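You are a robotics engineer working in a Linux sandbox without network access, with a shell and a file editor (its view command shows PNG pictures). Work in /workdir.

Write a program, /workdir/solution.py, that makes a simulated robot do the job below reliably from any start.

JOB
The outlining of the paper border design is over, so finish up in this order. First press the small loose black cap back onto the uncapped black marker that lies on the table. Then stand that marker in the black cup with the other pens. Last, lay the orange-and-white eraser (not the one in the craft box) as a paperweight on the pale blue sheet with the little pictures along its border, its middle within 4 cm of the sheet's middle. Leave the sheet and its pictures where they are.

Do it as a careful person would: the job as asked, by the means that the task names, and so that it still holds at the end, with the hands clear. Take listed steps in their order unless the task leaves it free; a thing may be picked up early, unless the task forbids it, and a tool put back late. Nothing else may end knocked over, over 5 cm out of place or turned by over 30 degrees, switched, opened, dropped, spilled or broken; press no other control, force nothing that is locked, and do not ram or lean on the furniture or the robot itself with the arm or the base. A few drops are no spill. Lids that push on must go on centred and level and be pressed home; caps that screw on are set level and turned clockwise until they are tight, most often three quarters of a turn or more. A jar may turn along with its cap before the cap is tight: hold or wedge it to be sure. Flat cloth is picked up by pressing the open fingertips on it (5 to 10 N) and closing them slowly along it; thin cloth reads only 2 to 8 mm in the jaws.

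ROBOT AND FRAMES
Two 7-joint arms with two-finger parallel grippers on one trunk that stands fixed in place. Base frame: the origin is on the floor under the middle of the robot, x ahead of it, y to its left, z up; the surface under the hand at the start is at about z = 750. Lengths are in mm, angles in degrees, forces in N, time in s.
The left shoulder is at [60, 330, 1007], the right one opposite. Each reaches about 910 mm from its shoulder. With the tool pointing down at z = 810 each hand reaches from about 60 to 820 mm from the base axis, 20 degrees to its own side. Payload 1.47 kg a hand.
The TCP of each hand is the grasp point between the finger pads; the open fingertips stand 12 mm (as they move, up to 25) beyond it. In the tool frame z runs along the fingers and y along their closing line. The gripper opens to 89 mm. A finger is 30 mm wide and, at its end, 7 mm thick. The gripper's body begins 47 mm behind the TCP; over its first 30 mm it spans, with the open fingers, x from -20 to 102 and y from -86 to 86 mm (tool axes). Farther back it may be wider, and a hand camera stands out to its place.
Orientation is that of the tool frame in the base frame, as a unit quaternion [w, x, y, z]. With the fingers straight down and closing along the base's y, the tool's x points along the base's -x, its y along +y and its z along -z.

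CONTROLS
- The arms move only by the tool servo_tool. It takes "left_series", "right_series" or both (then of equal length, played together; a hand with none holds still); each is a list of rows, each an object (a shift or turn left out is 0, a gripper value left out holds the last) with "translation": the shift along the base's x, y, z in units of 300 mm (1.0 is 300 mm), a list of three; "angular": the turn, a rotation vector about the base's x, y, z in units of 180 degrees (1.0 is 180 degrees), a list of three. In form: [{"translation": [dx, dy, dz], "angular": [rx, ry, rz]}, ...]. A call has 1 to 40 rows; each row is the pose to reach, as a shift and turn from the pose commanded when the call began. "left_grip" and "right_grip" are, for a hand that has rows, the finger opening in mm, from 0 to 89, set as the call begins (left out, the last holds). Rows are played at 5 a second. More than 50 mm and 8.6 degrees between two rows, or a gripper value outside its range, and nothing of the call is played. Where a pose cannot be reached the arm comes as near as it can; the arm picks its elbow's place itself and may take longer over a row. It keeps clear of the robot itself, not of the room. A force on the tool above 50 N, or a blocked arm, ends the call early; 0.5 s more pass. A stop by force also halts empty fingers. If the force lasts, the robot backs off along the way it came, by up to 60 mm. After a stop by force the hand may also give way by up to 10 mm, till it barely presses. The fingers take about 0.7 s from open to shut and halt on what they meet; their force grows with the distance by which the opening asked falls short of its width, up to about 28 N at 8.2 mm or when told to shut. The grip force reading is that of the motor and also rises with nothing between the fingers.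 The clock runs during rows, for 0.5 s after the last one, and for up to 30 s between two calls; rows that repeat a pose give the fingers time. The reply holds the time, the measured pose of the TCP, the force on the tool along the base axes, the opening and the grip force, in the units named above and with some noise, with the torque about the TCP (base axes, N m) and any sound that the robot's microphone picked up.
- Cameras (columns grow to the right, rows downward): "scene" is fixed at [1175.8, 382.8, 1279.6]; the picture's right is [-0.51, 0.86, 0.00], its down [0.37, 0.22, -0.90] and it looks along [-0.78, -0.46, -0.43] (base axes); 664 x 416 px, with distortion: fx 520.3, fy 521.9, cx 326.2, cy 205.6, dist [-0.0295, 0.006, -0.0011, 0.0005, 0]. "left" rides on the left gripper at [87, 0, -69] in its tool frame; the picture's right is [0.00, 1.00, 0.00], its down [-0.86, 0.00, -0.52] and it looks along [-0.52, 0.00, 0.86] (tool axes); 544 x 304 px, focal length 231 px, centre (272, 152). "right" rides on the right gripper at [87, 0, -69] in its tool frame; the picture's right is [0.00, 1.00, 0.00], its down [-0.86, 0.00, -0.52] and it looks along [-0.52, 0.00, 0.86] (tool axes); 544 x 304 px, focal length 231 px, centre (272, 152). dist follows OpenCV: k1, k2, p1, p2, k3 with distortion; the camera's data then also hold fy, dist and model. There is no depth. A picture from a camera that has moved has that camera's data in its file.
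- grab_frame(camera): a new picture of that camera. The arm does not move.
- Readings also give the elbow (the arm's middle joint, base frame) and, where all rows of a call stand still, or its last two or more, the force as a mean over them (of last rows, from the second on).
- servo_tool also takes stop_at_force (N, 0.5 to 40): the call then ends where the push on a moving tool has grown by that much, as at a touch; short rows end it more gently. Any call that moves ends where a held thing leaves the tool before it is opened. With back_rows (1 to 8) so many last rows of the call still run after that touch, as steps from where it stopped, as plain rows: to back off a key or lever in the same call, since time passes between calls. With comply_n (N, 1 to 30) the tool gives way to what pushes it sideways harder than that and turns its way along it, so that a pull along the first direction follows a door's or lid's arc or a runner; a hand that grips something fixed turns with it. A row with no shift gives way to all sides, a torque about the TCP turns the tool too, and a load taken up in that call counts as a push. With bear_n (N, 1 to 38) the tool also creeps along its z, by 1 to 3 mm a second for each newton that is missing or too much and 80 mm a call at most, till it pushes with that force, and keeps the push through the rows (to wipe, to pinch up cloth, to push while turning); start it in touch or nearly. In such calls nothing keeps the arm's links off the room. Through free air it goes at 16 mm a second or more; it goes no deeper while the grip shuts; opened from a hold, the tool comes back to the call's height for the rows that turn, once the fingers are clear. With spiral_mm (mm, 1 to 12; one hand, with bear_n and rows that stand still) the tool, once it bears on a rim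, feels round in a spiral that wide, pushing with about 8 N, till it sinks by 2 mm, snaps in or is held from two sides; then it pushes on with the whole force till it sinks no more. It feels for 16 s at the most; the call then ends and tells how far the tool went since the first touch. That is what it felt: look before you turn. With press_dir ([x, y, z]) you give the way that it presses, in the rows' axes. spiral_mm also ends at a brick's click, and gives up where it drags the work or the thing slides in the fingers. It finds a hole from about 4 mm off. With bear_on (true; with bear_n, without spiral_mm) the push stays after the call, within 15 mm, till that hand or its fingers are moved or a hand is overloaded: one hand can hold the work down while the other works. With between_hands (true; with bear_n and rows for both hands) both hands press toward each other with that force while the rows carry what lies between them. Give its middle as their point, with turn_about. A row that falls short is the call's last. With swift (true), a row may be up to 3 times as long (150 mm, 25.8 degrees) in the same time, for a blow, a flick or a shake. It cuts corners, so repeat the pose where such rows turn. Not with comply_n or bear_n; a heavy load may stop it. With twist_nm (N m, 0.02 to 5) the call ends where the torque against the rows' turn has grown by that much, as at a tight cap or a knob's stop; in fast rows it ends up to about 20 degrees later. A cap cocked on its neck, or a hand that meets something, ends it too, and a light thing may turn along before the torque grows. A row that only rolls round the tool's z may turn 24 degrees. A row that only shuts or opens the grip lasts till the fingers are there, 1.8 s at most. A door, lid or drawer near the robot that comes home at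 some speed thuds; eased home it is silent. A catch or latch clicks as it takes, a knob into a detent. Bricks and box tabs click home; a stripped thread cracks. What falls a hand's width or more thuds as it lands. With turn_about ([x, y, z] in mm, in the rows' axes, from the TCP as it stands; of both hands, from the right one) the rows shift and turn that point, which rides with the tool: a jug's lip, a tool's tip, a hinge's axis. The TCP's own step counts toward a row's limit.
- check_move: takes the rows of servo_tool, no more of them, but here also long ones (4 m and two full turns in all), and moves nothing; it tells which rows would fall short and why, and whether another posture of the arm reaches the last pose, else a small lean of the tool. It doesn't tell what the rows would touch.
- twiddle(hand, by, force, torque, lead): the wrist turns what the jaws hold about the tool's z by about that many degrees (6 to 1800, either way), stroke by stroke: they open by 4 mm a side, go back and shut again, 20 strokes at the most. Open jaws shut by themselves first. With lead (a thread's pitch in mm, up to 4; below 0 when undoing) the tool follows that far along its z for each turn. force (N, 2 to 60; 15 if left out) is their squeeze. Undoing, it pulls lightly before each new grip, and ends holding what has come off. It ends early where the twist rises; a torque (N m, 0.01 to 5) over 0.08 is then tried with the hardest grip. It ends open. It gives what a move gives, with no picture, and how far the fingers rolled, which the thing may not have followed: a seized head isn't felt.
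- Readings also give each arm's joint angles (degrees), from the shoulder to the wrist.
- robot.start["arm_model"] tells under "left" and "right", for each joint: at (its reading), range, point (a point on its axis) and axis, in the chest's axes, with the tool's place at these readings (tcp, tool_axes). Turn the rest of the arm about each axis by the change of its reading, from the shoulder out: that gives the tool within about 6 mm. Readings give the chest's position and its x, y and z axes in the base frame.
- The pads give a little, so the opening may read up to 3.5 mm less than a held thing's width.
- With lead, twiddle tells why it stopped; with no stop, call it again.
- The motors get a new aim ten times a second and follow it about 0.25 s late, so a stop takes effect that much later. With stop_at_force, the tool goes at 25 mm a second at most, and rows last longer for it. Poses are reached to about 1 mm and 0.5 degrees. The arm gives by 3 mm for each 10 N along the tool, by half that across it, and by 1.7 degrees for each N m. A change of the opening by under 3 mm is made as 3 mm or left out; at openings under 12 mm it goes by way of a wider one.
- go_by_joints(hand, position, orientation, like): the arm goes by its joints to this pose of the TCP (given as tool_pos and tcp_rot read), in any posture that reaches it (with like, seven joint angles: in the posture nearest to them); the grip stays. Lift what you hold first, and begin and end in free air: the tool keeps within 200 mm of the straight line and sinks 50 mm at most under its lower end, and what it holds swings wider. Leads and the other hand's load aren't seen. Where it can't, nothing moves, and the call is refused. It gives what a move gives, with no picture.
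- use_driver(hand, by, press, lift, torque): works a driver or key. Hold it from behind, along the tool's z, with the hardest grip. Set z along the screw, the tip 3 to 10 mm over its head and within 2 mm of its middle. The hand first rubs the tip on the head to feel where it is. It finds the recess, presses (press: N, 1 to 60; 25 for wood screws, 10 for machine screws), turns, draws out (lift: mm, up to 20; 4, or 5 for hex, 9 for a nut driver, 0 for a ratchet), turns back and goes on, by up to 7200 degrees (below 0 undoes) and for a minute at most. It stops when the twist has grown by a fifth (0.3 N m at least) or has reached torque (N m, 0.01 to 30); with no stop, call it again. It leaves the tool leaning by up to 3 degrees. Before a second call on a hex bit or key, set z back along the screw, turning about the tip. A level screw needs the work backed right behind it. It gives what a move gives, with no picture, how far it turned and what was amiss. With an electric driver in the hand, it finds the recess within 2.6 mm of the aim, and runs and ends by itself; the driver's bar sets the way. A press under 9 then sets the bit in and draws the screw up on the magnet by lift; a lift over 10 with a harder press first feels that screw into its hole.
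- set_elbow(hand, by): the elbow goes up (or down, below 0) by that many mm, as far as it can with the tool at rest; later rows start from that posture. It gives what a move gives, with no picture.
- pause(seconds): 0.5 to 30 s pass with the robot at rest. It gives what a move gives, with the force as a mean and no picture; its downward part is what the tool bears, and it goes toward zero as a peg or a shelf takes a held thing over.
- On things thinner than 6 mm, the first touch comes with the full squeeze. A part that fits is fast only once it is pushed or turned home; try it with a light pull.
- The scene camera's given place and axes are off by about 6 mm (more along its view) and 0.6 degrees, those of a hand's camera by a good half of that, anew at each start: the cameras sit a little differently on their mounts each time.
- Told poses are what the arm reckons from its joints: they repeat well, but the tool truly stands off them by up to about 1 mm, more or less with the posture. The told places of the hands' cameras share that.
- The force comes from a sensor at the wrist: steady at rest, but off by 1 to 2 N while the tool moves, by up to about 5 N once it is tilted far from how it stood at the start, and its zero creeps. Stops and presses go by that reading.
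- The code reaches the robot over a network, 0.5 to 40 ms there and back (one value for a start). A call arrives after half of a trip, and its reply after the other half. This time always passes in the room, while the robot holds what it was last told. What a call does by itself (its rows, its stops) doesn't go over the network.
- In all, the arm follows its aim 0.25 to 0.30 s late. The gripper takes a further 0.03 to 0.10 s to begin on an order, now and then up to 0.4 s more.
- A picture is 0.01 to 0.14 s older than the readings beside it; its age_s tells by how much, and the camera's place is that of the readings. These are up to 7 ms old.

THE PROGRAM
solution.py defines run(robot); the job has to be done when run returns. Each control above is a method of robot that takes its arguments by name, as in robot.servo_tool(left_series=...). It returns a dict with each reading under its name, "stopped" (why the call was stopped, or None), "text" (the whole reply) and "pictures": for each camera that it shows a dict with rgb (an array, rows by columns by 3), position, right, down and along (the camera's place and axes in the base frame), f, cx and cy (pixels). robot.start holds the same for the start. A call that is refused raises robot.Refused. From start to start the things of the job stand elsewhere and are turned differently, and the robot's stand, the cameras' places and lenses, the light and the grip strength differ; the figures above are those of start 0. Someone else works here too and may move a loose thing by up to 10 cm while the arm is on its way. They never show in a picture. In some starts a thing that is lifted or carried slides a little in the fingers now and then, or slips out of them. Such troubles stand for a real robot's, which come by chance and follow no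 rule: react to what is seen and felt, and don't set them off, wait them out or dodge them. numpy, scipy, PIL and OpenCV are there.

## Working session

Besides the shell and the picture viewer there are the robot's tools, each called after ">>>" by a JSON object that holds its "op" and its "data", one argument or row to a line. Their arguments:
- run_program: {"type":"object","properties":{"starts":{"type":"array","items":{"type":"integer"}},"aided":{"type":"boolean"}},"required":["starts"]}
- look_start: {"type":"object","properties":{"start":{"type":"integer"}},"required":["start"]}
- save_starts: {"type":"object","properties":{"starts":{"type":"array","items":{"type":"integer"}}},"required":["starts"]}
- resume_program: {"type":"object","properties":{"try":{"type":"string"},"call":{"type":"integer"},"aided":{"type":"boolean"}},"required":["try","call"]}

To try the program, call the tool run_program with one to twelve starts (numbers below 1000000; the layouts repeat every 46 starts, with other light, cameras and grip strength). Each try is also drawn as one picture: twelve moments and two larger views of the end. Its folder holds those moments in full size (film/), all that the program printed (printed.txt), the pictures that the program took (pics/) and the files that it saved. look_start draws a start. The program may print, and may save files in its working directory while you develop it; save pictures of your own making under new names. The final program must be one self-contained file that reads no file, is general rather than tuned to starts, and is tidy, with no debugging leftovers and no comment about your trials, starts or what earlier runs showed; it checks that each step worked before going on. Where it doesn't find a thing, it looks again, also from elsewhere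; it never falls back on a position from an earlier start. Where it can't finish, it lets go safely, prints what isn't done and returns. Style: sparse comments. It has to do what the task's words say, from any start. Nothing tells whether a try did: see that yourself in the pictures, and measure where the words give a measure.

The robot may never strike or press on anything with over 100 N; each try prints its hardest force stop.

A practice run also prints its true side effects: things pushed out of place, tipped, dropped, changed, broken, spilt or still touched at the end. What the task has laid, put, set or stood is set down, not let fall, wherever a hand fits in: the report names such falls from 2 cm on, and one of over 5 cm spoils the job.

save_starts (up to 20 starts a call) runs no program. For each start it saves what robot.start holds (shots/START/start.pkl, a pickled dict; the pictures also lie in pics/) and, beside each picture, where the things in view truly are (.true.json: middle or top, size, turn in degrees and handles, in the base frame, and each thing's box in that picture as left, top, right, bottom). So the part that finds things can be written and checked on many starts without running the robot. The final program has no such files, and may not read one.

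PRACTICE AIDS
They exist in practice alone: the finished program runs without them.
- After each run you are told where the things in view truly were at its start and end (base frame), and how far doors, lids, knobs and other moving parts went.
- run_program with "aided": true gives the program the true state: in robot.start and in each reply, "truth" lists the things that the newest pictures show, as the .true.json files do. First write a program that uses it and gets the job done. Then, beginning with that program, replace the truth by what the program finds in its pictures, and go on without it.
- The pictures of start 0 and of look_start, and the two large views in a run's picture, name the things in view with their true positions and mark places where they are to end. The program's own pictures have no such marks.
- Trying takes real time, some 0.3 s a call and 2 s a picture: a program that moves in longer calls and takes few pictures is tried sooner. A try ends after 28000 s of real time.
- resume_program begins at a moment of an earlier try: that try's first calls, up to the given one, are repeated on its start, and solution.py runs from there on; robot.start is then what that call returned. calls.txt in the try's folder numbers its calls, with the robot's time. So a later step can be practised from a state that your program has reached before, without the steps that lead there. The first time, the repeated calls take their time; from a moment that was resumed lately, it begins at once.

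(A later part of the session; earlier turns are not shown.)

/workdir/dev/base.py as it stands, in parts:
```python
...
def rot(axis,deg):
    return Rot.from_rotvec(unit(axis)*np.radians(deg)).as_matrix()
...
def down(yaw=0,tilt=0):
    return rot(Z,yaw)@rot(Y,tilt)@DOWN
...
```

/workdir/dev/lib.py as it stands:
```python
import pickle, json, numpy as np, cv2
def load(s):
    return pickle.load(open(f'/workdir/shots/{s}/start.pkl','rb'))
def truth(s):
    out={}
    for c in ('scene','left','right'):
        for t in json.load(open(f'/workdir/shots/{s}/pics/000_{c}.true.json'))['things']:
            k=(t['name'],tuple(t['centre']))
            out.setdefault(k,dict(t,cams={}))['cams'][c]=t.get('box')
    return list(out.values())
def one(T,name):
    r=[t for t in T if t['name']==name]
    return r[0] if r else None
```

>>> {"op": "run_program", "data": {
  "starts": [0],
  "aided": true
}}

```text
start 0: the program ran to its end; ended at 22 s after 24 calls; force stops 0; side effects: none; picture: runs/004_start0/film.png
truly, at the start (base frame, mm): permanent marker middle [387.0, 230.0, 756.0], turned 90.0 degrees; pen cup middle [589.0, -91.0, 796.0], turned -167.0 degrees; eraser middle [335.0, -53.0, 756.0], turned 114.0 degrees; border sheet middle [787.0, -106.0, 750.0], its own corners [[904.0, -238.0, 750.0], [886.0, 41.0, 750.0], [670.0, 26.0, 750.0], [688.0, -252.0, 750.0]], 100% lying open; ballpoint pen cap middle [557.0, -115.0, 876.0], turned -129.0 degrees; gel pen cap middle [570.0, -127.0, 882.0], turned -85.0 degrees; felt pen cap middle [590.0, -132.0, 888.0], turned -37.0 degrees; felt pen cap middle [608.0, -128.0, 894.0], turned 12.0 degrees; permanent marker cap middle [400.0, 50.0, 767.0], turned 90.0 degrees; pencil middle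 [555.0, -97.0, 840.0], turned -177.0 degrees; felt pen cap middle [622.0, -114.0, 886.0], turned 63.0 degrees; highlighter cap middle [578.0, -79.0, 848.0], turned -17.0 degrees; whiteboard marker cap middle [607.0, -88.0, 871.0], turned 132.0 degrees; rubber roller middle [534.0, 384.0, 762.0], turned 98.0 degrees; paint marker cap middle [597.0, -74.0, 864.0], turned -132.0 degrees; lamp cut-out middle [626.0, 224.0, 750.0], its own corners [[636.0, 197.0, 750.0], [639.0, 229.0, 750.0], [608.0, 236.0, 750.0], [621.0, 200.0, 750.0]], 100% lying open
truly, at the end (base frame, mm): permanent marker middle [334.0, 198.0, 756.0], turned -99.0 degrees; pen cup middle [589.0, -91.0, 796.0], turned -167.0 degrees; eraser middle [335.0, -53.0, 756.0], turned 114.0 degrees; border sheet middle [787.0, -106.0, 750.0], its own corners [[904.0, -238.0, 750.0], [886.0, 41.0, 750.0], [670.0, 26.0, 750.0], [688.0, -252.0, 750.0]], 100% lying open; felt pen cap middle [622.0, -114.0, 886.0], turned 63.0 degrees; felt pen cap middle [608.0, -128.0, 894.0], turned 12.0 degrees; whiteboard marker cap middle [607.0, -88.0, 871.0], turned 132.0 degrees; felt pen cap middle [590.0, -132.0, 888.0], turned -37.0 degrees; paint marker cap middle [597.0, -74.0, 864.0], turned -132.0 degrees; felt pen middle [615.0, -109.0, 826.0], turned 63.0 degrees; box latch middle [817.0, 13.0, 779.0], turned to 128.0 degrees (shut 0.0, open 128.0); gel pen cap middle [570.0, -127.0, 882.0], turned -85.0 degrees; whiteboard marker middle [607.0, -88.0, 818.0], turned 132.0 degrees; highlighter cap middle [578.0, -79.0, 848.0], turned -17.0 degrees; book cut-out middle [886.0, -86.0, 751.0], its own corners [[894.0, -93.0, 751.0], [887.0, -75.0, 750.0], [877.0, -83.0, 750.0], [883.0, -99.0, 751.0]], 100%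 lying open; jacket cut-out middle [885.0, -126.0, 751.0], its own corners [[895.0, -143.0, 751.0], [891.0, -109.0, 750.0], [873.0, -120.0, 750.0], [870.0, -139.0, 752.0]], 100% lying open
truly, parts that move: roller drum turns from 0 (shut) to 360 (open) degrees: 0.6 at the start, 0.6 to 0.6 on the way, 0.6 at the end; binder clip jaw turns from 0 (shut) to 35 (open) degrees: -0 at the start, -0 to -0 on the way, -0 at the end; box latch turns from 0 (shut) to 128 (open) degrees: 128 at the start, 128 to 128 on the way, 128 at the end
rque', 'right_gripper_width', 'right_grasp_force', 'right_joint angles', 'right_elbow', "right joints allow a turn about the tool's z of", 'chest position', 'chest axes', 'truth', 'pictures'])
clock: 1.8
left_tool_pos: [408.6, 217.6, 1063.9]
left_tcp_rot: [0.0, 0.0, 1.0, 0.0]
left_wrist_force: [0.0, 0.1, 0.0]
left_wrist_torque: [-0.01, 0.0, -0.01]
left_gripper_width: 88.9
left_grasp_force: 0.0
left_joint angles: [37.1, -22.9, -15.6, 122.6, -6.1, 79.7, -156.2]
left_elbow: [15.0, 381.9, 1297.1]
right_tool_pos: [299.9, -299.9, 1099.9]
right_tcp_rot: [0.0, 0.0, 1.0, 0.0]
right_wrist_force: [0.1, 0.0, 0.0]
right_wrist_torque: [0.0, 0.01, 0.0]
right_gripper_width: 88.9
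right_grasp_force: 0.0
right_joint angles: [55.1, -53.9, -25.3, 130.9, -20.5, 99.6, -144.0]
right_elbow: [-41.1, -513.9, 1218.2]
right joints allow a turn about the tool's z of: [360.0, -110.0]
chest position: [-0.2, -0.1, 1007.1]
chest axes: [[1.0, -0.0001, 0.0], [0.0001, 1.0, 0.0], [0.0, 0.0, 1.0]]
dict_keys([])
left t 3.9 err [-0.6  0.5 -0.4] 0.1 F [0.0, -0.1, 0.1] w 88.9 0.1 j [36.5, -6.4, -21.1, 147.8, -3.7, 38.3, -161.6] None
dict_keys(['stopped', 'text', 'taken', 'truth', 'pictures']) taken
left t 5.0 err [-0.1  0.6 -0.3] 0.0 F [0.1, -0.1, 0.2] w 88.9 0.0 j [36.7, 2.5, -20.9, 149.4, 1.8, 28.3, -165.7] None
left t 7.2 err [-0.3 -0.7  0.2] 0.0 F [0.0, 0.1, -0.1] w 88.9 0.1 j [46.2, 6.6, -9.1, 126.7, 1.4, 46.8, -143.8] None
left t 8.3 err [0.1 0.1 0.2] 0.0 F [0.0, -0.1, 0.0] w 88.9 0.1 j [46.8, 9.9, -7.3, 134.5, 2.1, 35.8, -142.1] None
left t 9.4 err [-0.3  0.1 -0.4] 0.1 F [0.0, 0.0, -0.2] w 88.9 0.0 j [46.0, 17.6, -11.2, 123.8, 5.4, 39.2, -148.8] None
left t 11.0 err [-0.3 -0.5  0.4] 0.0 F [-0.1, -0.2, 0.0] w 88.9 0.0 j [39.9, 17.6, -7.7, 110.7, 15.9, 74.0, -155.3] None
left t 13.7 err [-0.4  0.5 -0.3] 0.1 F [0.0, -0.3, -0.2] w 88.9 0.0 j [34.0, -46.3, -10.4, 140.4, -7.5, 85.6, -152.5] None
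right t 16.8 err [ 0.3 -0.3  0. ] 0.1 F [0.2, 0.1, 0.2] w 88.9 0.2 j [59.1, 27.3, -45.7, 84.3, 19.7, 76.7, -167.9] None
right t 18.1 err [ 0.1 -0.1 -0.9] 0.2 F [0.3, 0.2, 0.3] w 88.9 0.0 j [40.5, 45.5, -38.7, 53.5, 26.5, 88.3, -169.6] None
right t 19.2 err [26.5 -0.8 19.2] 21.4 F [-0.1, -0.1, 0.2] w 88.9 0.0 j [25.9, 59.6, -26.0, 23.0, 25.1, 108.6, -163.7] None
right t 20.1 err [ 25.2  -1.6 -55.6] 21.5 F [0.0, 0.0, 0.4] w 88.9 0.1 j [25.8, 59.1, -26.0, 23.1, 25.0, 109.0, -163.5] None
right t 22.1 err [ 24.9  -1.5 -55.3] 21.6 F [0.3, 0.1, 0.2] w 88.9 0.1 j [44.2, 53.2, -46.0, 61.2, 34.2, 57.1, -175.2] None
```

```bash
cd /workdir; ls runs/004_start0 runs/004_start0/pics; cat runs/004_start0/calls.txt | cut -c1-200 | head -30; head -c 1500 runs/004_start0/printed.txt; cat > dev/grid.py <<'E'
import sys,cv2,numpy as np
out=sys.argv[1]; cols=int(sys.argv[2]); sc=float(sys.argv[3]); ims=[]
for f in sys.argv[4:]:
    im=cv2.imread(f)
    if im.shape[:2]!=(304,544): im=cv2.resize(im,(544,304),interpolation=cv2.INTER_AREA)
    im=cv2.resize(im,None,fx=sc,fy=sc,interpolation=cv2.INTER_CUBIC if sc>1 else cv2.INTER_AREA)
    cv2.putText(im,f.split('/')[-1][:-4],(4,14),0,0.5,(0,255,0),1); ims.append(im)
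while len(ims)%cols: ims.append(ims[0]*0)
cv2.imwrite(out,np.vstack([np.hstack(ims[i:i+cols]) for i in range(0,len(ims),cols)]))
E
python3 dev/grid.py pics/g.png 3 1 $(ls runs/004_start0/pics/*.png | grep -v 000_)
```

```text
runs/004_start0:
calls.txt
film
film.png
log.pkl
pics
printed.txt
solution.py

runs/004_start0/pics:
000_left.json
000_left.png
000_right.json
000_right.png
000_scene.json
000_scene.png
003_left.json
003_left.png
006_left.json
006_left.png
008_left.json
008_left.png
010_left.json
010_left.png
012_left.json
012_left.png
015_left.json
015_left.png
019_right.json
019_right.png
021_right.json
021_right.png
023_right.json
023_right.png
025_right.json
025_right.png
028_right.json
028_right.png
1 1.8 s servo_tool
2 3.9 s servo_tool
3 3.9 s grab_frame
4 5.0 s servo_tool
5 5.0 s grab_frame
6 7.2 s servo_tool
7 7.2 s grab_frame
8 8.3 s servo_tool
9 8.3 s grab_frame
10 9.4 s servo_tool
11 9.4 s grab_frame
12 11.0 s servo_tool
13 11.0 s grab_frame
14 13.7 s servo_tool
15 16.8 s servo_tool
16 16.8 s grab_frame
17 18.1 s servo_tool
18 18.1 s grab_frame
19 19.2 s servo_tool
20 19.2 s grab_frame
21 20.1 s servo_tool
22 20.1 s grab_frame
23 22.1 s servo_tool
24 22.1 s grab_frame
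dict_keys(['stopped', 'text', 'clock', 'left_tool_pos', 'left_tcp_rot', 'left_wrist_force', 'left_wrist_torque', 'left_gripper_width', 'left_grasp_force', 'left_joint angles', 'left_elbow', 'right_tool_pos', 'right_tcp_rot', 'right_wrist_force', 'right_wrist_torque', 'right_gripper_width', 'right_grasp_force', 'right_joint angles', 'right_elbow', 'chest position', 'chest axes', 'truth', 'pictures', 'arm_model'])
[{'name': 'permanent marker', 'centre': [387.0, 230.0, 756.0], 'size': [11.0, 11.0, 134.0], 'yaw': 90.0, 'tilt': 90, 'foot_top_z': [750.0, 761.0]}, {'name': 'pen cup', 'centre': [589.0, -91.0, 796.0], 'size': [84.0, 82.0, 92.0], 'yaw': -167.0, 'tilt': 0, 'foot_top_z': [750.0, 842.0]}, {'name': 'eraser', 'centre': [335.0, -53.0, 756.0], 'size': [62.0, 22.0, 12.0], 'yaw': 114.0, 'tilt': 0, 'foot_top_z': [750.0, 762.0]}, {'name': 'border sheet', 'centre': [787.0, -106.0, 750.0], 'corners': [[670.0, 26.0, 750.0], [688.0, -252.0, 750.0], [904.0, -238.0, 750.0], [886.0, 41.0, 750.0]], 'top_z': 750.0, 'own_corners': [[904.0, -238.0, 750.0], [886.0, 41.0, 750.0], [670.0, 26.0, 750.0], [688.0, -252.0, 750.0]], 'lies_open': 1.0}, {'name': 'ballpoint pen cap', 'centre': [557.0, -115.0, 876.0], 'size': [9.0, 9.0, 34.0], 'yaw': -129.0, 'tilt': 8, 'foot_top_z': [859.0, 894.0]}, {'name': 'gel pen cap', 'centre': [570.0, -127.0, 882.0], 'size': [10.0, 10.0, 34.0], 'yaw': -85.0, 'tilt': 8, 'foot_top_z': [865.0, 900.0]}, {'name': 'felt pen cap', 'centre': [590.0, -132.0, 888.0], 'size'
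```

View /workdir/pics/g.png

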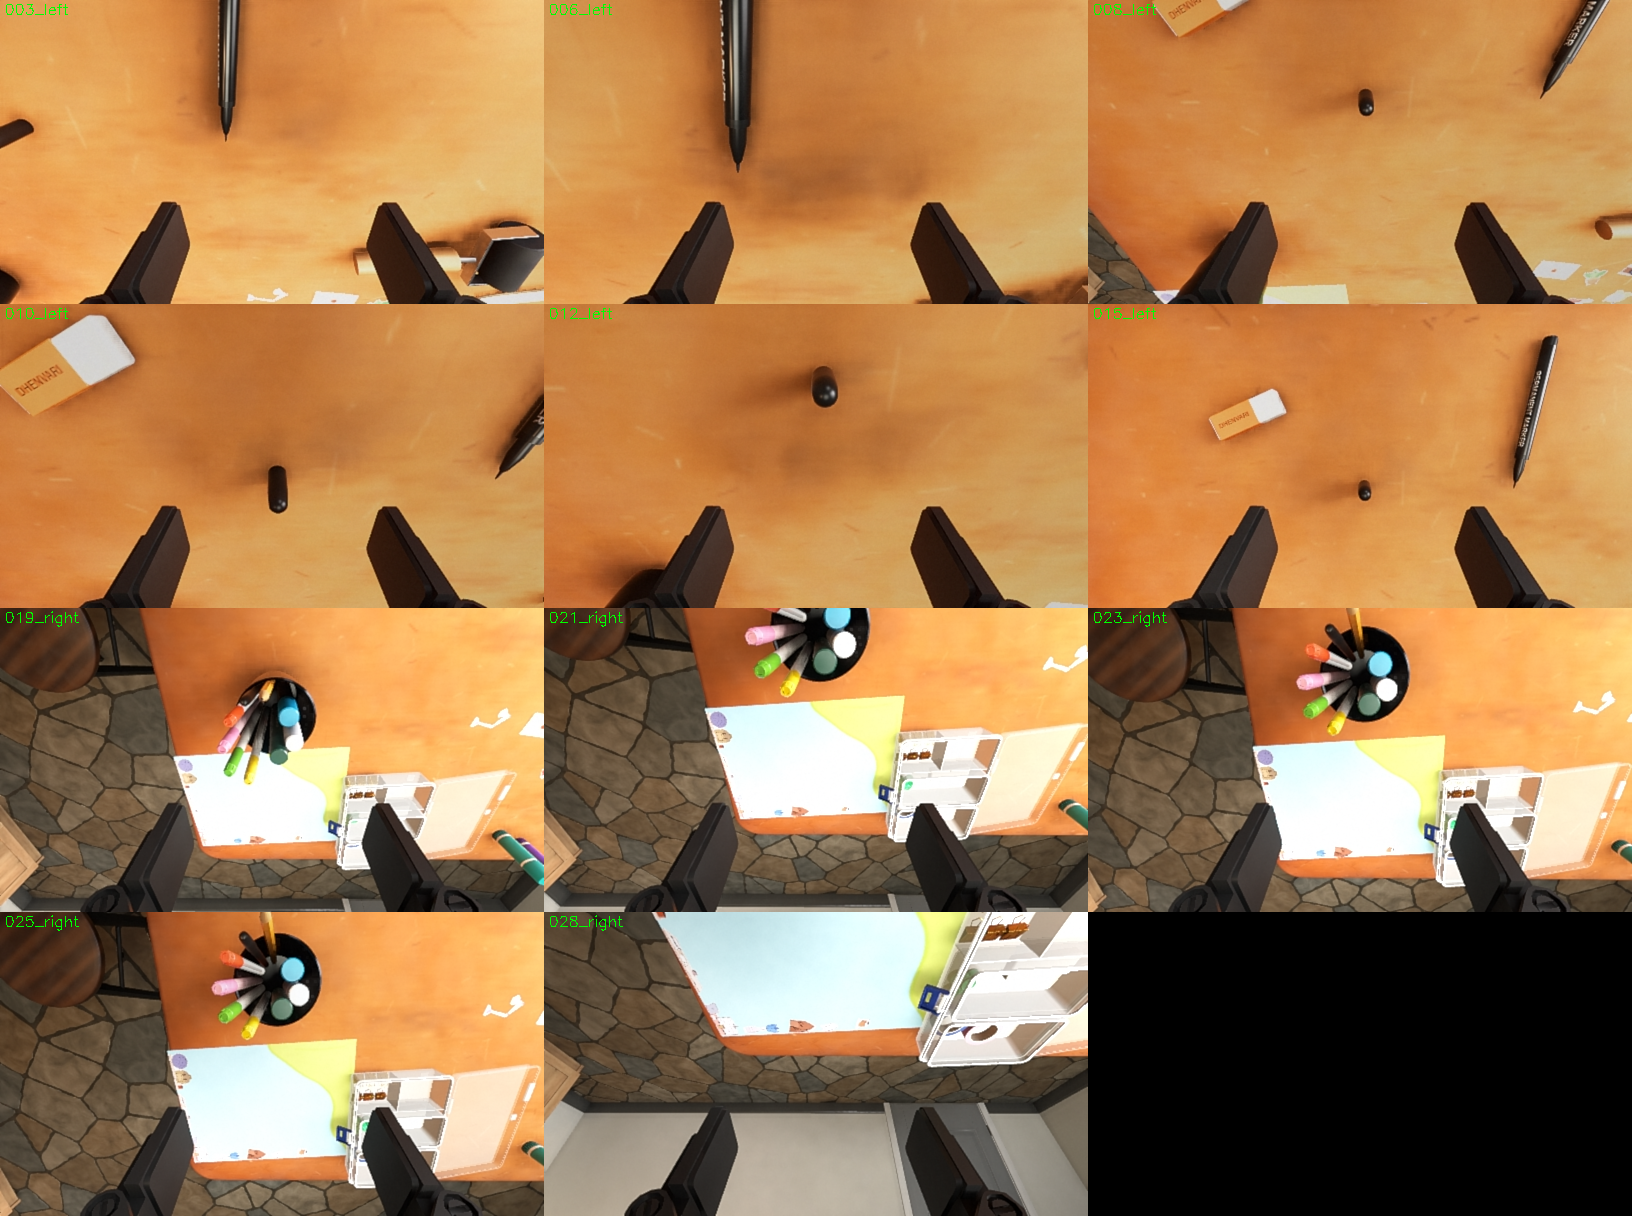

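```bash
cd /workdir; python3 - <<'E'
import cv2,numpy as np
P='runs/004_start0/pics/'
def c(f,x,y,w,h,s):
    im=cv2.imread(P+f)[y:y+h,x:x+w]
    im=(255*(im/255.)**0.6).astype(np.uint8)
    return cv2.resize(im,(500,500),interpolation=cv2.INTER_CUBIC)
a=[c('006_left.png',145,85,100,100,5),c('010_left.png',245,150,70,70,5),c('012_left.png',245,50,70,70,5)]
b=[c('023_right.png',200,0,130,130,5),c('025_right.png',205,0,130,130,5),c('019_right.png',205,55,130,130,5)]
cv2.imwrite('pics/g.png',np.vstack([np.hstack(a),np.hstack(b)]))
E
python3 - <<'E'
import sys; sys.path.insert(0,'/workdir/dev')
from lib import *
from scipy.spatial.transform import Rotation as Rot
for s in [0,1,2,3,13,31,23]:
    T=truth(s); cup=one(T,'pen cup'); c=np.array(cup['centre']); a=np.radians(cup['yaw'])
    R=np.array([[np.cos(a),np.sin(a)],[-np.sin(a),np.cos(a)]])
    print(s,cup)
    for t in sorted(T,key=lambda t:t['name']):
        if np.linalg.norm(np.array(t['centre'][:2])-c[:2])<60 and t['name']!='pen cup':
            print('   ',t['name'],np.round(R@(np.array(t['centre'][:2])-c[:2])),t['centre'][2],t['size'],t['tilt'],t['foot_top_z'])
    if s>2: break
E
```

```text
0 {'name': 'pen cup', 'centre': [589.0, -91.0, 796.0], 'size': [84.0, 82.0, 92.0], 'yaw': -167.0, 'tilt': 0, 'foot_top_z': [750.0, 842.0], 'box': [237, 242, 288, 308], 'cams': {'scene': [237, 242, 288, 308], 'left': [60, 156, 135, 218], 'right': [291, 162, 333, 214]}}
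    ballpoint pen cap [37. 16.] 876.0 [9.0, 9.0, 34.0] 8 [859.0, 894.0]
    felt pen cap [ 8. 40.] 888.0 [11.0, 11.0, 34.0] 8 [870.0, 906.0]
    felt pen cap [-10.  40.] 894.0 [11.0, 11.0, 34.0] 8 [877.0, 912.0]
    felt pen cap [-27.  30.] 886.0 [11.0, 11.0, 34.0] 8 [869.0, 904.0]
    gel pen cap [27. 31.] 882.0 [10.0, 10.0, 34.0] 8 [865.0, 900.0]
    highlighter cap [  8. -14.] 848.0 [20.0, 20.0, 36.0] 0 [830.0, 866.0]
    paint marker cap [-12. -15.] 864.0 [17.0, 17.0, 36.0] 0 [846.0, 882.0]
    pencil [34. -2.] 840.0 [8.0, 7.0, 172.0] 8 [754.0, 925.0]
    whiteboard marker cap [-18.   1.] 871.0 [18.0, 18.0, 36.0] 0 [853.0, 889.0]
1 {'name': 'pen cup', 'centre': [659.0, -108.0, 796.0], 'size': [84.0, 82.0, 92.0], 'yaw': 166.0, 'tilt': 0, 'foot_top_z': [750.0, 843.0], 'box': [237, 257, 290, 327], 'cams': {'scene': [237, 257, 290, 327], 'left': [125, 186, 173, 233], 'right': [250, 172, 289, 220]}}
    ballpoint pen [30. 13.] 821.0 [8.0, 8.0, 134.0] 8 [754.0, 888.0]
    ballpoint pen cap [37. 16.] 876.0 [9.0, 9.0, 34.0] 8 [859.0, 894.0]
    felt pen cap [ 7. 41.] 888.0 [11.0, 11.0, 34.0] 8 [871.0, 906.0]
    felt pen cap [-6. 42.] 894.0 [11.0, 11.0, 34.0] 8 [877.0, 912.0]
    felt pen cap [-15.  37.] 886.0 [11.0, 11.0, 34.0] 9 [868.0, 904.0]
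    gel pen [21. 25.] 824.0 [9.0, 9.0, 140.0] 8 [754.0, 894.0]
    gel pen cap [26. 31.] 882.0 [10.0, 10.0, 34.0] 8 [865.0, 900.0]
    highlighter cap [  9. -14.] 848.0 [20.0, 20.0, 36.0] 0 [830.0, 866.0]
    paint marker cap [-11. -14.] 864.0 [17.0, 17.0, 36.0] 0 [846.0, 882.0]
    pencil [34. -2.] 840.0 [8.0, 7.0, 172.0] 8 [754.0, 925.0]
    whiteboard marker cap [-18.   2.] 871.0 [18.0, 18.0, 36.0] 0 [853.0, 889.0]
2 {'name': 'pen cup', 'centre': [563.0, 71.0, 796.0], 'size': [84.0, 82.0, 92.0], 'yaw': -124.0, 'tilt': 0, 'foot_top_z': [750.0, 842.0], 'box': [340, 227, 385, 286], 'cams': {'scene': [340, 227, 385, 286], 'left': [208, 153, 254, 208], 'right': [354, 154, 410, 206]}}
    ballpoint pen [29. 12.] 821.0 [8.0, 8.0, 134.0] 8 [754.0, 888.0]
    ballpoint pen cap [36. 16.] 876.0 [9.0, 9.0, 34.0] 8 [859.0, 894.0]
    felt pen cap [-10.  40.] 894.0 [11.0, 11.0, 34.0] 8 [877.0, 912.0]
    felt pen cap [-27.  30.] 886.0 [11.0, 11.0, 34.0] 8 [869.0, 904.0]
    felt pen cap [ 9. 41.] 888.0 [11.0, 11.0, 34.0] 8 [870.0, 906.0]
    gel pen cap [27. 30.] 882.0 [10.0, 10.0, 34.0] 8 [865.0, 900.0]
    highlighter cap [  8. -14.] 848.0 [20.0, 20.0, 36.0] 0 [830.0, 866.0]
    paint marker [-11. -14.] 815.0 [16.0, 16.0, 122.0] 0 [754.0, 876.0]
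    paint marker cap [-11. -14.] 864.0 [17.0, 17.0, 36.0] 0 [846.0, 882.0]
    pencil [34. -1.] 840.0 [8.0, 7.0, 172.0] 8 [754.0, 925.0]
    whiteboard marker cap [-18.   1.] 871.0 [18.0, 18.0, 36.0] 0 [853.0, 889.0]
3 {'name': 'pen cup', 'centre': [595.0, 62.0, 796.0], 'size': [84.0, 82.0, 92.0], 'yaw': -63.0, 'tilt': 0, 'foot_top_z': [750.0, 842.0], 'box': [287, 256, 328, 308], 'cams': {'scene': [287, 256, 328, 308], 'left': [150, 158, 206, 218], 'right': [339, 162, 391, 218]}}
    ballpoint pen cap [36. 16.] 876.0 [9.0, 9.0, 34.0] 8 [859.0, 894.0]
    felt pen [-22.  23.] 826.0 [9.0, 9.0, 144.0] 8 [754.0, 898.0]
    felt pen cap [-26.  30.] 886.0 [11.0, 11.0, 34.0] 8 [869.0, 904.0]
    felt pen cap [-10.  41.] 894.0 [11.0, 11.0, 34.0] 8 [877.0, 912.0]
    felt pen cap [ 8. 41.] 888.0 [11.0, 11.0, 34.0] 8 [870.0, 906.0]
    gel pen cap [27. 30.] 882.0 [10.0, 10.0, 34.0] 8 [865.0, 900.0]
    highlighter cap [  8. -14.] 848.0 [20.0, 20.0, 36.0] 0 [830.0, 866.0]
    paint marker [-11. -15.] 815.0 [16.0, 16.0, 122.0] 0 [754.0, 876.0]
    paint marker cap [-11. -15.] 864.0 [17.0, 17.0, 36.0] 0 [846.0, 882.0]
    whiteboard marker [-18.   1.] 818.0 [16.0, 16.0, 129.0] 0 [754.0, 883.0]
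    whiteboard marker cap [-18.   1.] 871.0 [18.0, 18.0, 36.0] 0 [853.0, 889.0]
```

View /workdir/pics/g.png

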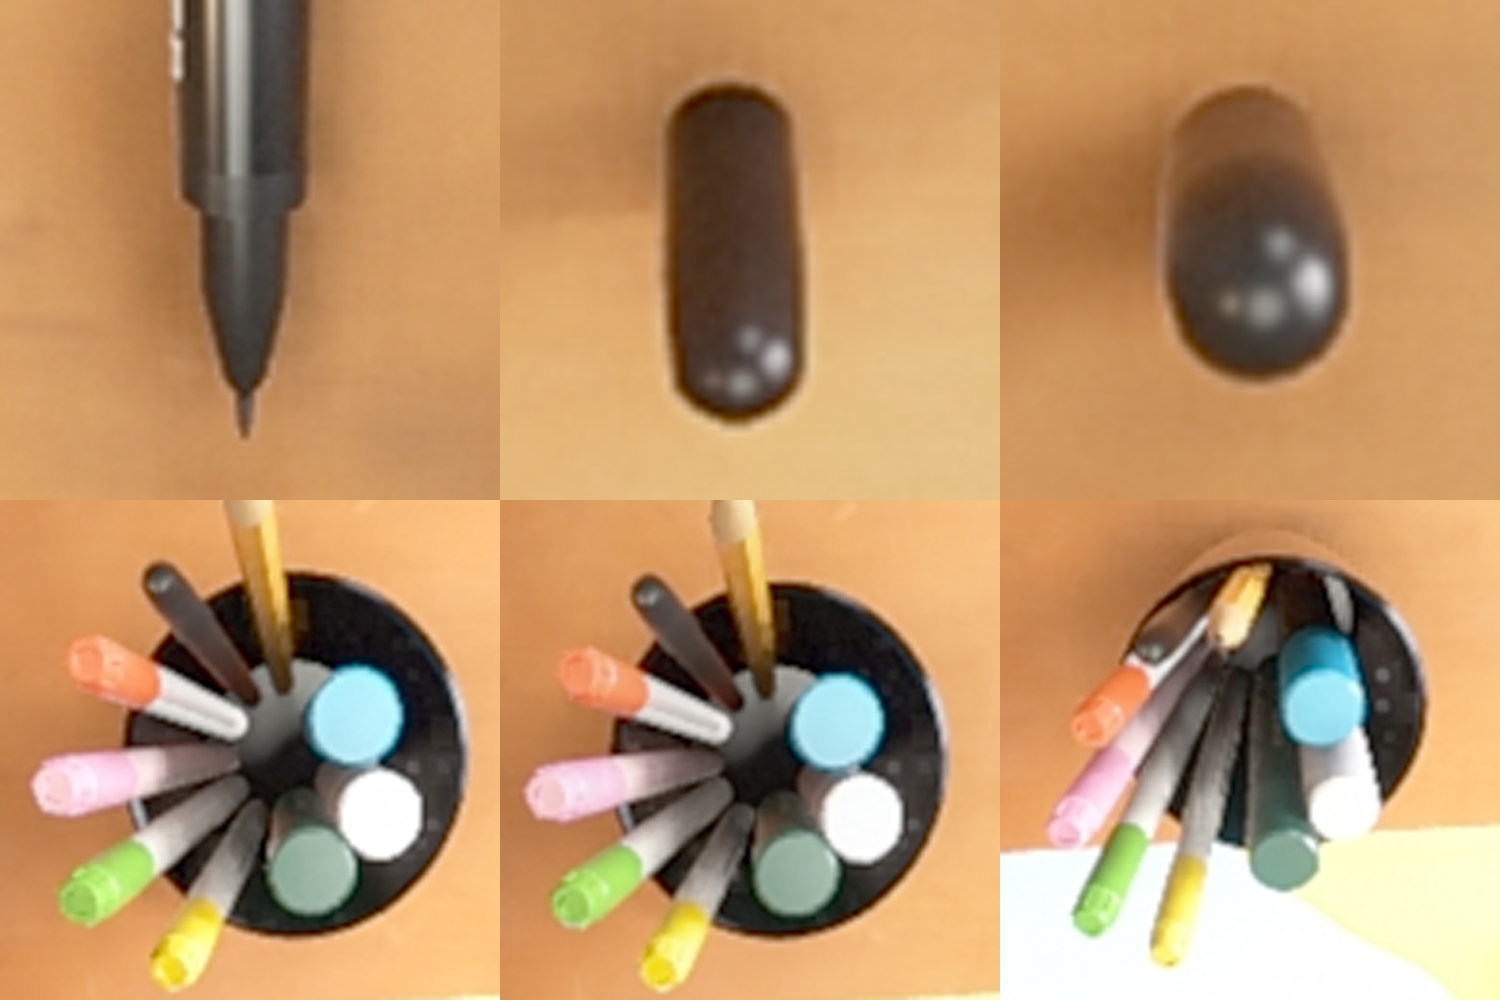

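```bash
cd /workdir; python3 - <<'E'
import sys; sys.path.insert(0,'/workdir/dev')
from lib import *
from scipy.spatial.transform import Rotation as Rot
np.set_printoptions(suppress=True,precision=3,linewidth=200)
for s in range(0,60,3):
    d=load(s); o=[]
    for h in('left','right'):
        q=d[h+'_tcp_rot']; R=Rot.from_quat([*q[1:],q[0]]).as_matrix(); p=np.array(d[h+'_tool_pos']); c=d['pictures'][h]
        o+= [R.T@(c['position']-p),R.T@c['along'],c['f'],c['cx'],c['cy'],c['rgb'].shape[:2],c.get('dist')]
    print(s,*o,d['pictures']['scene']['rgb'].shape,d['pictures']['scene']['f'],d['left_tcp_rot'])
m=load(0)['arm_model']['right']; P=np.array(m['point']); A=np.array(m['axis'])
print(np.linalg.norm(np.diff(P,axis=0),axis=1), np.linalg.norm(P[3]-P[0]), np.linalg.norm(P[6]-np.array(m['tcp'])))
E
python3 - <<'E'
import sys; sys.path.insert(0,'/workdir/dev')
from lib import *
out=[]
def proj(c,p):
    d=np.array(p)-c['position']; return int(c['cx']+c['f']*(d@c['right'])/(d@c['along'])),int(c['cy']+c['f']*(d@c['down'])/(d@c['along'])), d@c['along']
for s,h in [(2,'left'),(6,'left'),(31,'left'),(23,'left'),(3,'left'),(13,'left')]:
    d=load(s); c=d['pictures']['scene']; p=np.array(d[h+'_tool_pos'])
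    u,v,z=proj(c,p); k=c['f']/z
    M=np.array([[2/k,0,260-u*2/k],[0,2/k,520-v*2/k]])*1.0
    im=cv2.warpAffine(c['rgb'],M,(520,600),flags=cv2.INTER_CUBIC)
    for dz in range(0,260,50):
        for off in ([0,0,dz],):
            a,b,_=proj(c,p+off); x,y=M@[a,b,1]; cv2.circle(im,(int(x),int(y)),3,(255,0,0),-1)
    out.append(im)
cv2.imwrite('pics/g.png',np.vstack([np.hstack(out[:3]),np.hstack(out[3:])])[:,:,::-1])
E
```

```text
0 [ 86.6   0.5 -69.6] [-0.516  0.001  0.856] 231.3 272.0 152.0 (304, 544) None [ 86.1  -0.8 -69.3] [-0.516  0.     0.856] 231.3 272.0 152.0 (304, 544) None (416, 664, 3) 520.3 [0.0, 0.0, 1.0, 0.0]
3 [ 85.763  -0.428 -69.172] [-0.516 -0.     0.857] 231.3 272.0 152.0 (304, 544) None [ 87.6    -0.136 -69.7  ] [-0.516 -0.     0.857] 231.3 272.0 152.0 (304, 544) None (416, 664, 3) 545.1 [0.001, -0.001, 1.0, 0.0]
6 [ 86.46    0.673 -69.473] [-0.517  0.001  0.856] 231.3 272.0 152.0 (304, 544) None [ 86.3  -0.9 -69.2] [-0.517 -0.     0.856] 231.3 272.0 152.0 (304, 544) None (416, 664, 3) 498.0 [0.001, -0.001, 1.0, 0.0]
9 [ 87.661   0.2   -69.475] [-0.517  0.     0.856] 231.3 272.0 152.0 (304, 544) None [ 85.401   0.391 -68.901] [-0.517 -0.     0.856] 231.3 272.0 152.0 (304, 544) None (416, 664, 3) 545.1 [0.001, 0.0, 1.0, 0.0]
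12 [ 86.9   0.3 -69.2] [-0.517  0.002  0.856] 231.3 272.0 152.0 (304, 544) None [ 86.062  -0.128 -69.172] [-0.517  0.001  0.856] 231.3 272.0 152.0 (304, 544) None (416, 664, 3) 490.8 [0.0, 0.0, 1.0, 0.0]
15 [ 85.8     0.133 -69.5  ] [-0.515  0.001  0.857] 231.3 272.0 152.0 (304, 544) None [ 87.2  -0.5 -69.4] [-0.516  0.     0.856] 231.3 272.0 152.0 (304, 544) None (416, 664, 3) 544.8 [0.0, -0.001, 1.0, -0.001]
18 [ 86.902  -0.726 -69.6  ] [-0.517  0.     0.856] 231.3 272.0 152.0 (304, 544) None [ 87.337   0.524 -69.425] [-0.517  0.001  0.856] 231.3 272.0 152.0 (304, 544) None (416, 664, 3) 492.8 [0.0, -0.001, 1.0, 0.0]
21 [ 87.039  -0.361 -69.527] [-0.516 -0.     0.857] 231.3 272.0 152.0 (304, 544) None [ 87.099   0.774 -69.2  ] [-0.516 -0.001  0.856] 231.3 272.0 152.0 (304, 544) None (416, 664, 3) 537.6 [-0.001, 0.0, 1.0, 0.001]
24 [ 85.6  -0.3 -69.4] [-0.517  0.     0.856] 231.3 272.0 152.0 (304, 544) None [ 87.4  -0.8 -69.1] [-0.517  0.     0.856] 231.3 272.0 152.0 (304, 544) None (416, 664, 3) 468.9 [0.0, 0.0, 1.0, 0.0]
27 [ 85.9     0.739 -69.399] [-0.517  0.     0.856] 231.3 272.0 152.0 (304, 544) None [ 86.997  -1.335 -69.603] [-0.517  0.002  0.856] 231.3 272.0 152.0 (304, 544) None (416, 664, 3) 426.0 [0.0, 0.0, 1.0, 0.001]
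30 [ 87.5  -0.5 -69.3] [-0.517  0.002  0.856] 231.3 272.0 152.0 (304, 544) None [ 86.3   0.8 -69.6] [-0.517  0.002  0.856] 231.3 272.0 152.0 (304, 544) None (416, 664, 3) 528.4 [0.0, 0.0, 1.0, 0.0]
33 [ 87.1  -0.6 -69.4] [-0.516 -0.001  0.856] 231.3 272.0 152.0 (304, 544) None [ 87.002   0.765 -69.398] [-0.517 -0.001  0.856] 231.3 272.0 152.0 (304, 544) None (416, 664, 3) 545.1 [0.0, 0.0, 1.0, 0.0]
36 [ 86.5   0.6 -69.3] [-0.516  0.001  0.857] 231.3 272.0 152.0 (304, 544) None [ 86.   -1.  -69.3] [-0.516  0.001  0.856] 231.3 272.0 152.0 (304, 544) None (416, 664, 3) 545.1 [0.0, 0.0, 1.0, 0.0]
39 [ 86.225   0.727 -69.245] [-0.516  0.     0.856] 231.3 272.0 152.0 (304, 544) None [ 86.3  -0.5 -69.4] [-0.517  0.001  0.856] 231.3 272.0 152.0 (304, 544) None (416, 664, 3) 541.6 [0.002, 0.001, 1.0, 0.0]
42 [ 87.2  -0.3 -69.3] [-0.517  0.     0.856] 231.3 272.0 152.0 (304, 544) None [ 86.439   0.7   -69.327] [-0.518  0.001  0.856] 231.3 272.0 152.0 (304, 544) None (416, 664, 3) 545.1 [0.0, 0.0, 1.0, 0.0]
45 [ 86.5     0.561 -69.601] [-0.517 -0.001  0.856] 231.3 272.0 152.0 (304, 544) None [ 86.198  -0.745 -69.3  ] [-0.517 -0.     0.856] 231.3 272.0 152.0 (304, 544) None (416, 664, 3) 495.6 [0.0, 0.0, 1.0, -0.001]
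48 [ 87.101  -0.426 -69.6  ] [-0.516 -0.001  0.857] 231.3 272.0 152.0 (304, 544) None [ 86.48    1.066 -69.252] [-0.517 -0.     0.856] 231.3 272.0 152.0 (304, 544) None (416, 664, 3) 475.0 [0.0, -0.001, 1.0, 0.0]
51 [ 87.639   0.075 -69.225] [-0.518 -0.002  0.856] 231.3 272.0 152.0 (304, 544) None [ 85.997   0.882 -68.999] [-0.517 -0.001  0.856] 231.3 272.0 152.0 (304, 544) None (416, 664, 3) 545.1 [-0.001, -0.001, 1.0, 0.0]
54 [ 86.401  -0.627 -69.7  ] [-0.516 -0.001  0.856] 231.3 272.0 152.0 (304, 544) None [ 86.1   0.1 -67.3] [-0.517 -0.001  0.856] 231.3 272.0 152.0 (304, 544) None (416, 664, 3) 540.6 [0.0, -0.001, 1.0, 0.0]
57 [ 87.599   0.475 -69.7  ] [-0.519 -0.001  0.855] 231.3 272.0 152.0 (304, 544) None [ 85.9     0.272 -69.3  ] [-0.518 -0.001  0.855] 231.3 272.0 152.0 (304, 544) None (416, 664, 3) 426.4 [0.0, -0.001, 1.0, 0.0]
[  0.    292.966  52.573 351.182   0.    123.16 ] 297.62945082770284 149.79999999999998
```

View /workdir/pics/g.png

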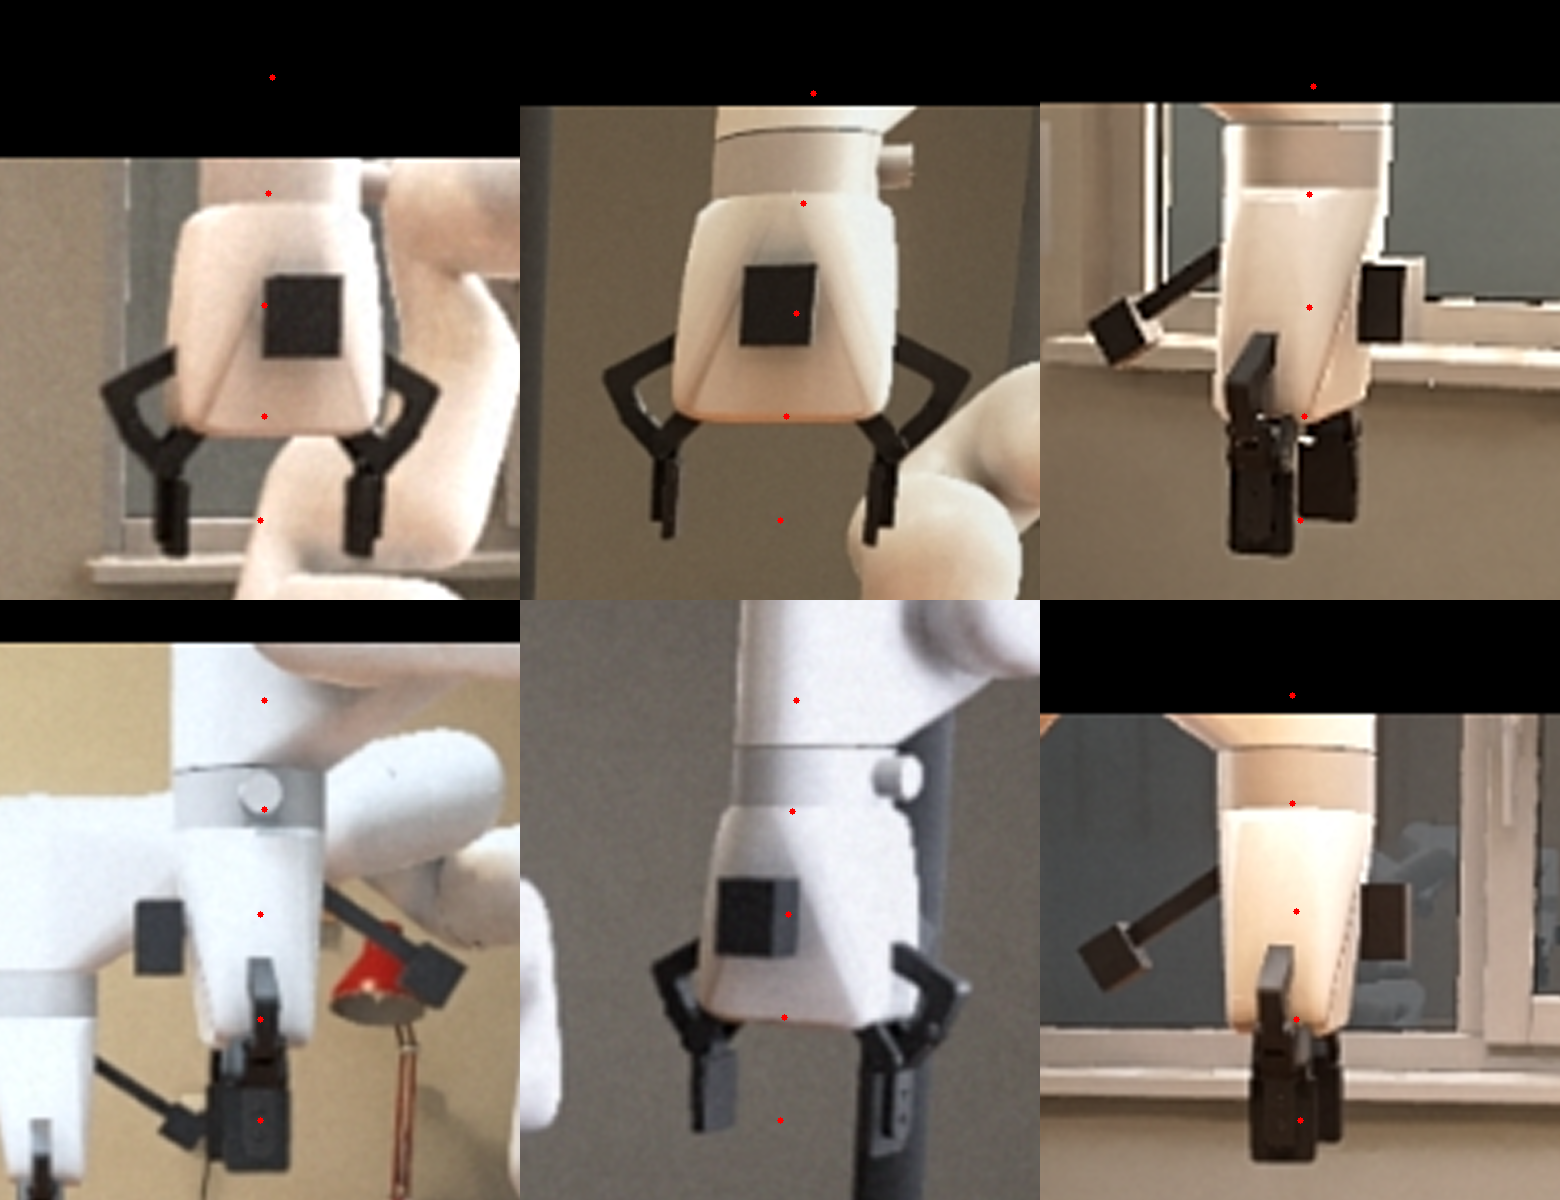

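```bash
cd /workdir; cat > dev/kin.py <<'E'
import numpy as np
from scipy.spatial.transform import Rotation as Rot
class Arm:
    def __init__(s,m,chest):
        s.at=np.array(m['at']); s.lo,s.hi=np.array(m['range']).T; s.P=np.array(m['point'])+chest
        A=np.array(m['axis']); s.A=A/np.linalg.norm(A,axis=1)[:,None]; s.tcp=np.array(m['tcp'])+chest; s.R=np.array(m['tool_axes']).T
        s.K=np.array([[[0,-a[2],a[1]],[a[2],0,-a[0]],[-a[1],a[0],0]] for a in s.A]); s.K2=s.K@s.K
    def fk(s,q):
        t=np.radians(q-s.at); E=np.eye(3)+np.sin(t)[:,None,None]*s.K+(1-np.cos(t))[:,None,None]*s.K2
        R=np.eye(3); o=np.zeros(3); P=np.empty((7,3)); A=np.empty((7,3))
        for i in range(7):
            P[i]=R@s.P[i]+o; A[i]=R@s.A[i]; R=R@E[i]; o=P[i]-R@s.P[i]
        return R@s.tcp+o,R@s.R,P,A
    def ik(s,p,R,q,margin=5,it=60):
        q=np.array(q,float)
        for _ in range(it):
            t,T,P,A=s.fk(q)
            e=np.r_[p-t,200*Rot.from_matrix(R@T.T).as_rotvec()]
            n=np.linalg.norm(e)
            if n<0.5: break
            J=np.vstack([np.cross(A,t-P).T,200*A.T])
            e*=min(1,80/n)
            for _ in range(2):
                dq=np.degrees(J.T@np.linalg.solve(J@J.T+100*np.eye(6),e))
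                st=((q<=s.lo+margin+1e-6)&(dq<0))|((q>=s.hi-margin-1e-6)&(dq>0))
                if not st.any(): break
                J[:,st]=0
            q=np.clip(q+dq,s.lo+margin,s.hi-margin)
        return q,n
E
python3 - <<'E'
import sys; sys.path.insert(0,'/workdir/dev')
from lib import *; from kin import *; from base import *
np.set_printoptions(suppress=True,precision=1,linewidth=200)
d=load(0); arms={h:Arm(d['arm_model'][h],np.array(d['chest position'])) for h in('left','right')}
log=pickle.load(open('runs/004_start0/log.pkl','rb'))
for n,c,r,poses,last in log:
    p,R=poses[c]; t,T,P,A=arms[c].fk(np.array(last[c+'_joint angles'])); pic=r['pictures'][c]
    print(c,t-p,round(np.degrees(Rot.from_matrix(T@R.T).magnitude()),2),R.T@(pic['position']-p), pic['age_s'], [k for k in last if 'allow' in k],[last[k] for k in last if 'allow' in k])
def path(h,poses,q=None):
    a=arms[h]; q=a.at if q is None else q
    for p,R in poses:
        t,T,_,_=a.fk(q); w=Rot.from_matrix(R@T.T).as_rotvec()
        for k in range(1,21):
            q,e=a.ik(t+(np.array(p)-t)*k/20,Rot.from_rotvec(w*k/20).as_matrix()@T,q)
        print(h,p,q,round(e,1),a.fk(q)[2][3])
    return q
print('M1'); path('left',[([387,230,776],down()),([387,200,900],down(-90))]);path('left',[([387,230,776],down()),([387,200,900],rot(X,-45)@down(-90))])
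print('M2'); path('left',[([387,230,900],down(90)),([387,230,776],down(179)),([387,200,900],down(90)),([387,150,900],rot(X,-45)@down(90))])
path('right',[([400,50,800],down()),([387,80,950],rot(X,45)@down(0)),([387,80,950],rot(X,90)@down(0))])
path('right',[([400,50,900],down(-90)),([387,80,950],rot(X,45)@down(-90)),([387,80,950],rot(X,90)@down(-90))])
E
```

```text
left [-0.4 -0.4  0.1] 0.06 [ 86.4   0.7 -69.3] 0.038 ["left joints allow a turn about the tool's z of"] [[10.0, -340.0]]
left [0.1 0.  0.2] 0.08 [ 86.3   0.2 -69.5] 0.047 ["left joints allow a turn about the tool's z of"] [[10.0, -340.0]]
left [-0.5 -0.2  0.2] 0.02 [ 86.5   0.5 -69.4] 0.017 ["left joints allow a turn about the tool's z of"] [[30.0, -320.0]]
left [-0.5  0.4 -0.3] 0.1 [ 86.4   0.5 -69.3] 0.036 ["left joints allow a turn about the tool's z of"] [[30.0, -360.0]]
left [-0.4  0.  -0.2] 0.11 [ 86.2   0.3 -69.4] 0.021 ["left joints allow a turn about the tool's z of"] [[30.0, -360.0]]
left [ 0.1 -0.3 -0.2] 0.09 [ 86.8   0.6 -69.4] 0.021 ["left joints allow a turn about the tool's z of"] [[20.0, -360.0]]
right [-0.4 -0.3 -0.2] 0.1 [ 86.3  -0.8 -69.3] 0.03 ["right joints allow a turn about the tool's z of"] [[360.0, -10.0]]
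right [-0.1 -0.3  0.1] 0.15 [ 86.2  -0.8 -69.3] 0.039 ["right joints allow a turn about the tool's z of"] [[350.0, -10.0]]
right [-0.4  0.6  0.3] 0.1 [ 86.4  -0.5 -69.3] 0.041 ["right joints allow a turn about the tool's z of"] [[340.0, -10.0]]
right [-0.2 -0.7 -0.1] 0.08 [ 86.3  -0.8 -69.3] 0.046 ["right joints allow a turn about the tool's z of"] [[340.0, -10.0]]
right [-0.2  0.4  0.1] 0.09 [ 86.1  -0.6 -69.3] 0.043 ["right joints allow a turn about the tool's z of"] [[360.0, 0.0]]
M1
left [387, 230, 776] [  38.2   -0.3  -21.3  155.3   -0.3   25.  -162.8] 0.0 [ 108.8  315.6 1300.3]
left [387, 200, 900] [ 137.5 -111.   -53.5  135.5  -77.9  135.7 -170. ] 44.6 [298.1 491.3 931.3]
left [387, 230, 776] [  38.2   -0.3  -21.3  155.3   -0.3   25.  -162.8] 0.0 [ 108.8  315.6 1300.3]
left [387, 200, 900] [  99.6 -111.   -68.6  155.9  -81.8   87.1 -170. ] 114.7 [154.9 598.1 920. ]
M2
left [387, 230, 900] [ 21.1 -19.8  -4.1 148.5  -1.8  51.3 -71.6] 0.1 [  14.6  351.5 1300.5]
left [387, 230, 776] [ 11.5  -0.3   5.5 155.3   0.1  25.   15.8] 0.2 [ 108.5  314.9 1300.3]
left [387, 200, 900] [ 22.1 -17.7  -0.4 146.7  -0.2  51.  -68.2] 0.1 [  24.   344.9 1302.2]
left [387, 150, 900] [  35.8  -16.7  -27.   152.7   53.5   48.1 -119.9] 0.5 [  42.   372.2 1301.2]
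right [400, 50, 800] [  70.    23.1  -22.7  118.6   13.5   40.7 -141.3] 0.0 [ 133.3 -187.  1257.5]
right [387, 80, 950] [ -50.5   21.7   98.9  137.    36.8   16.9 -170. ] 0.0 [ 163.9 -374.7 1282.3]
right [387, 80, 950] [ -49.2   96.1   77.6  146.9  -23.6   -8.8 -170. ] 0.4 [ 288.4 -515.9  964.6]
right [400, 50, 900] [ 63.2  12.1 -15.9 114.    4.   54.4 -44.7] 0.3 [ 122.6 -237.8 1283. ]
right [387, 80, 950] [ 59.   -1.9 -14.6 133.1  67.3  32.7 -99.8] 0.4 [  92.3 -301.8 1301.6]
right [387, 80, 950] [  50.2   11.7  -21.7  141.3  117.8   80.3 -153.5] 0.5 [ 143.3 -260.1 1284.1]
```

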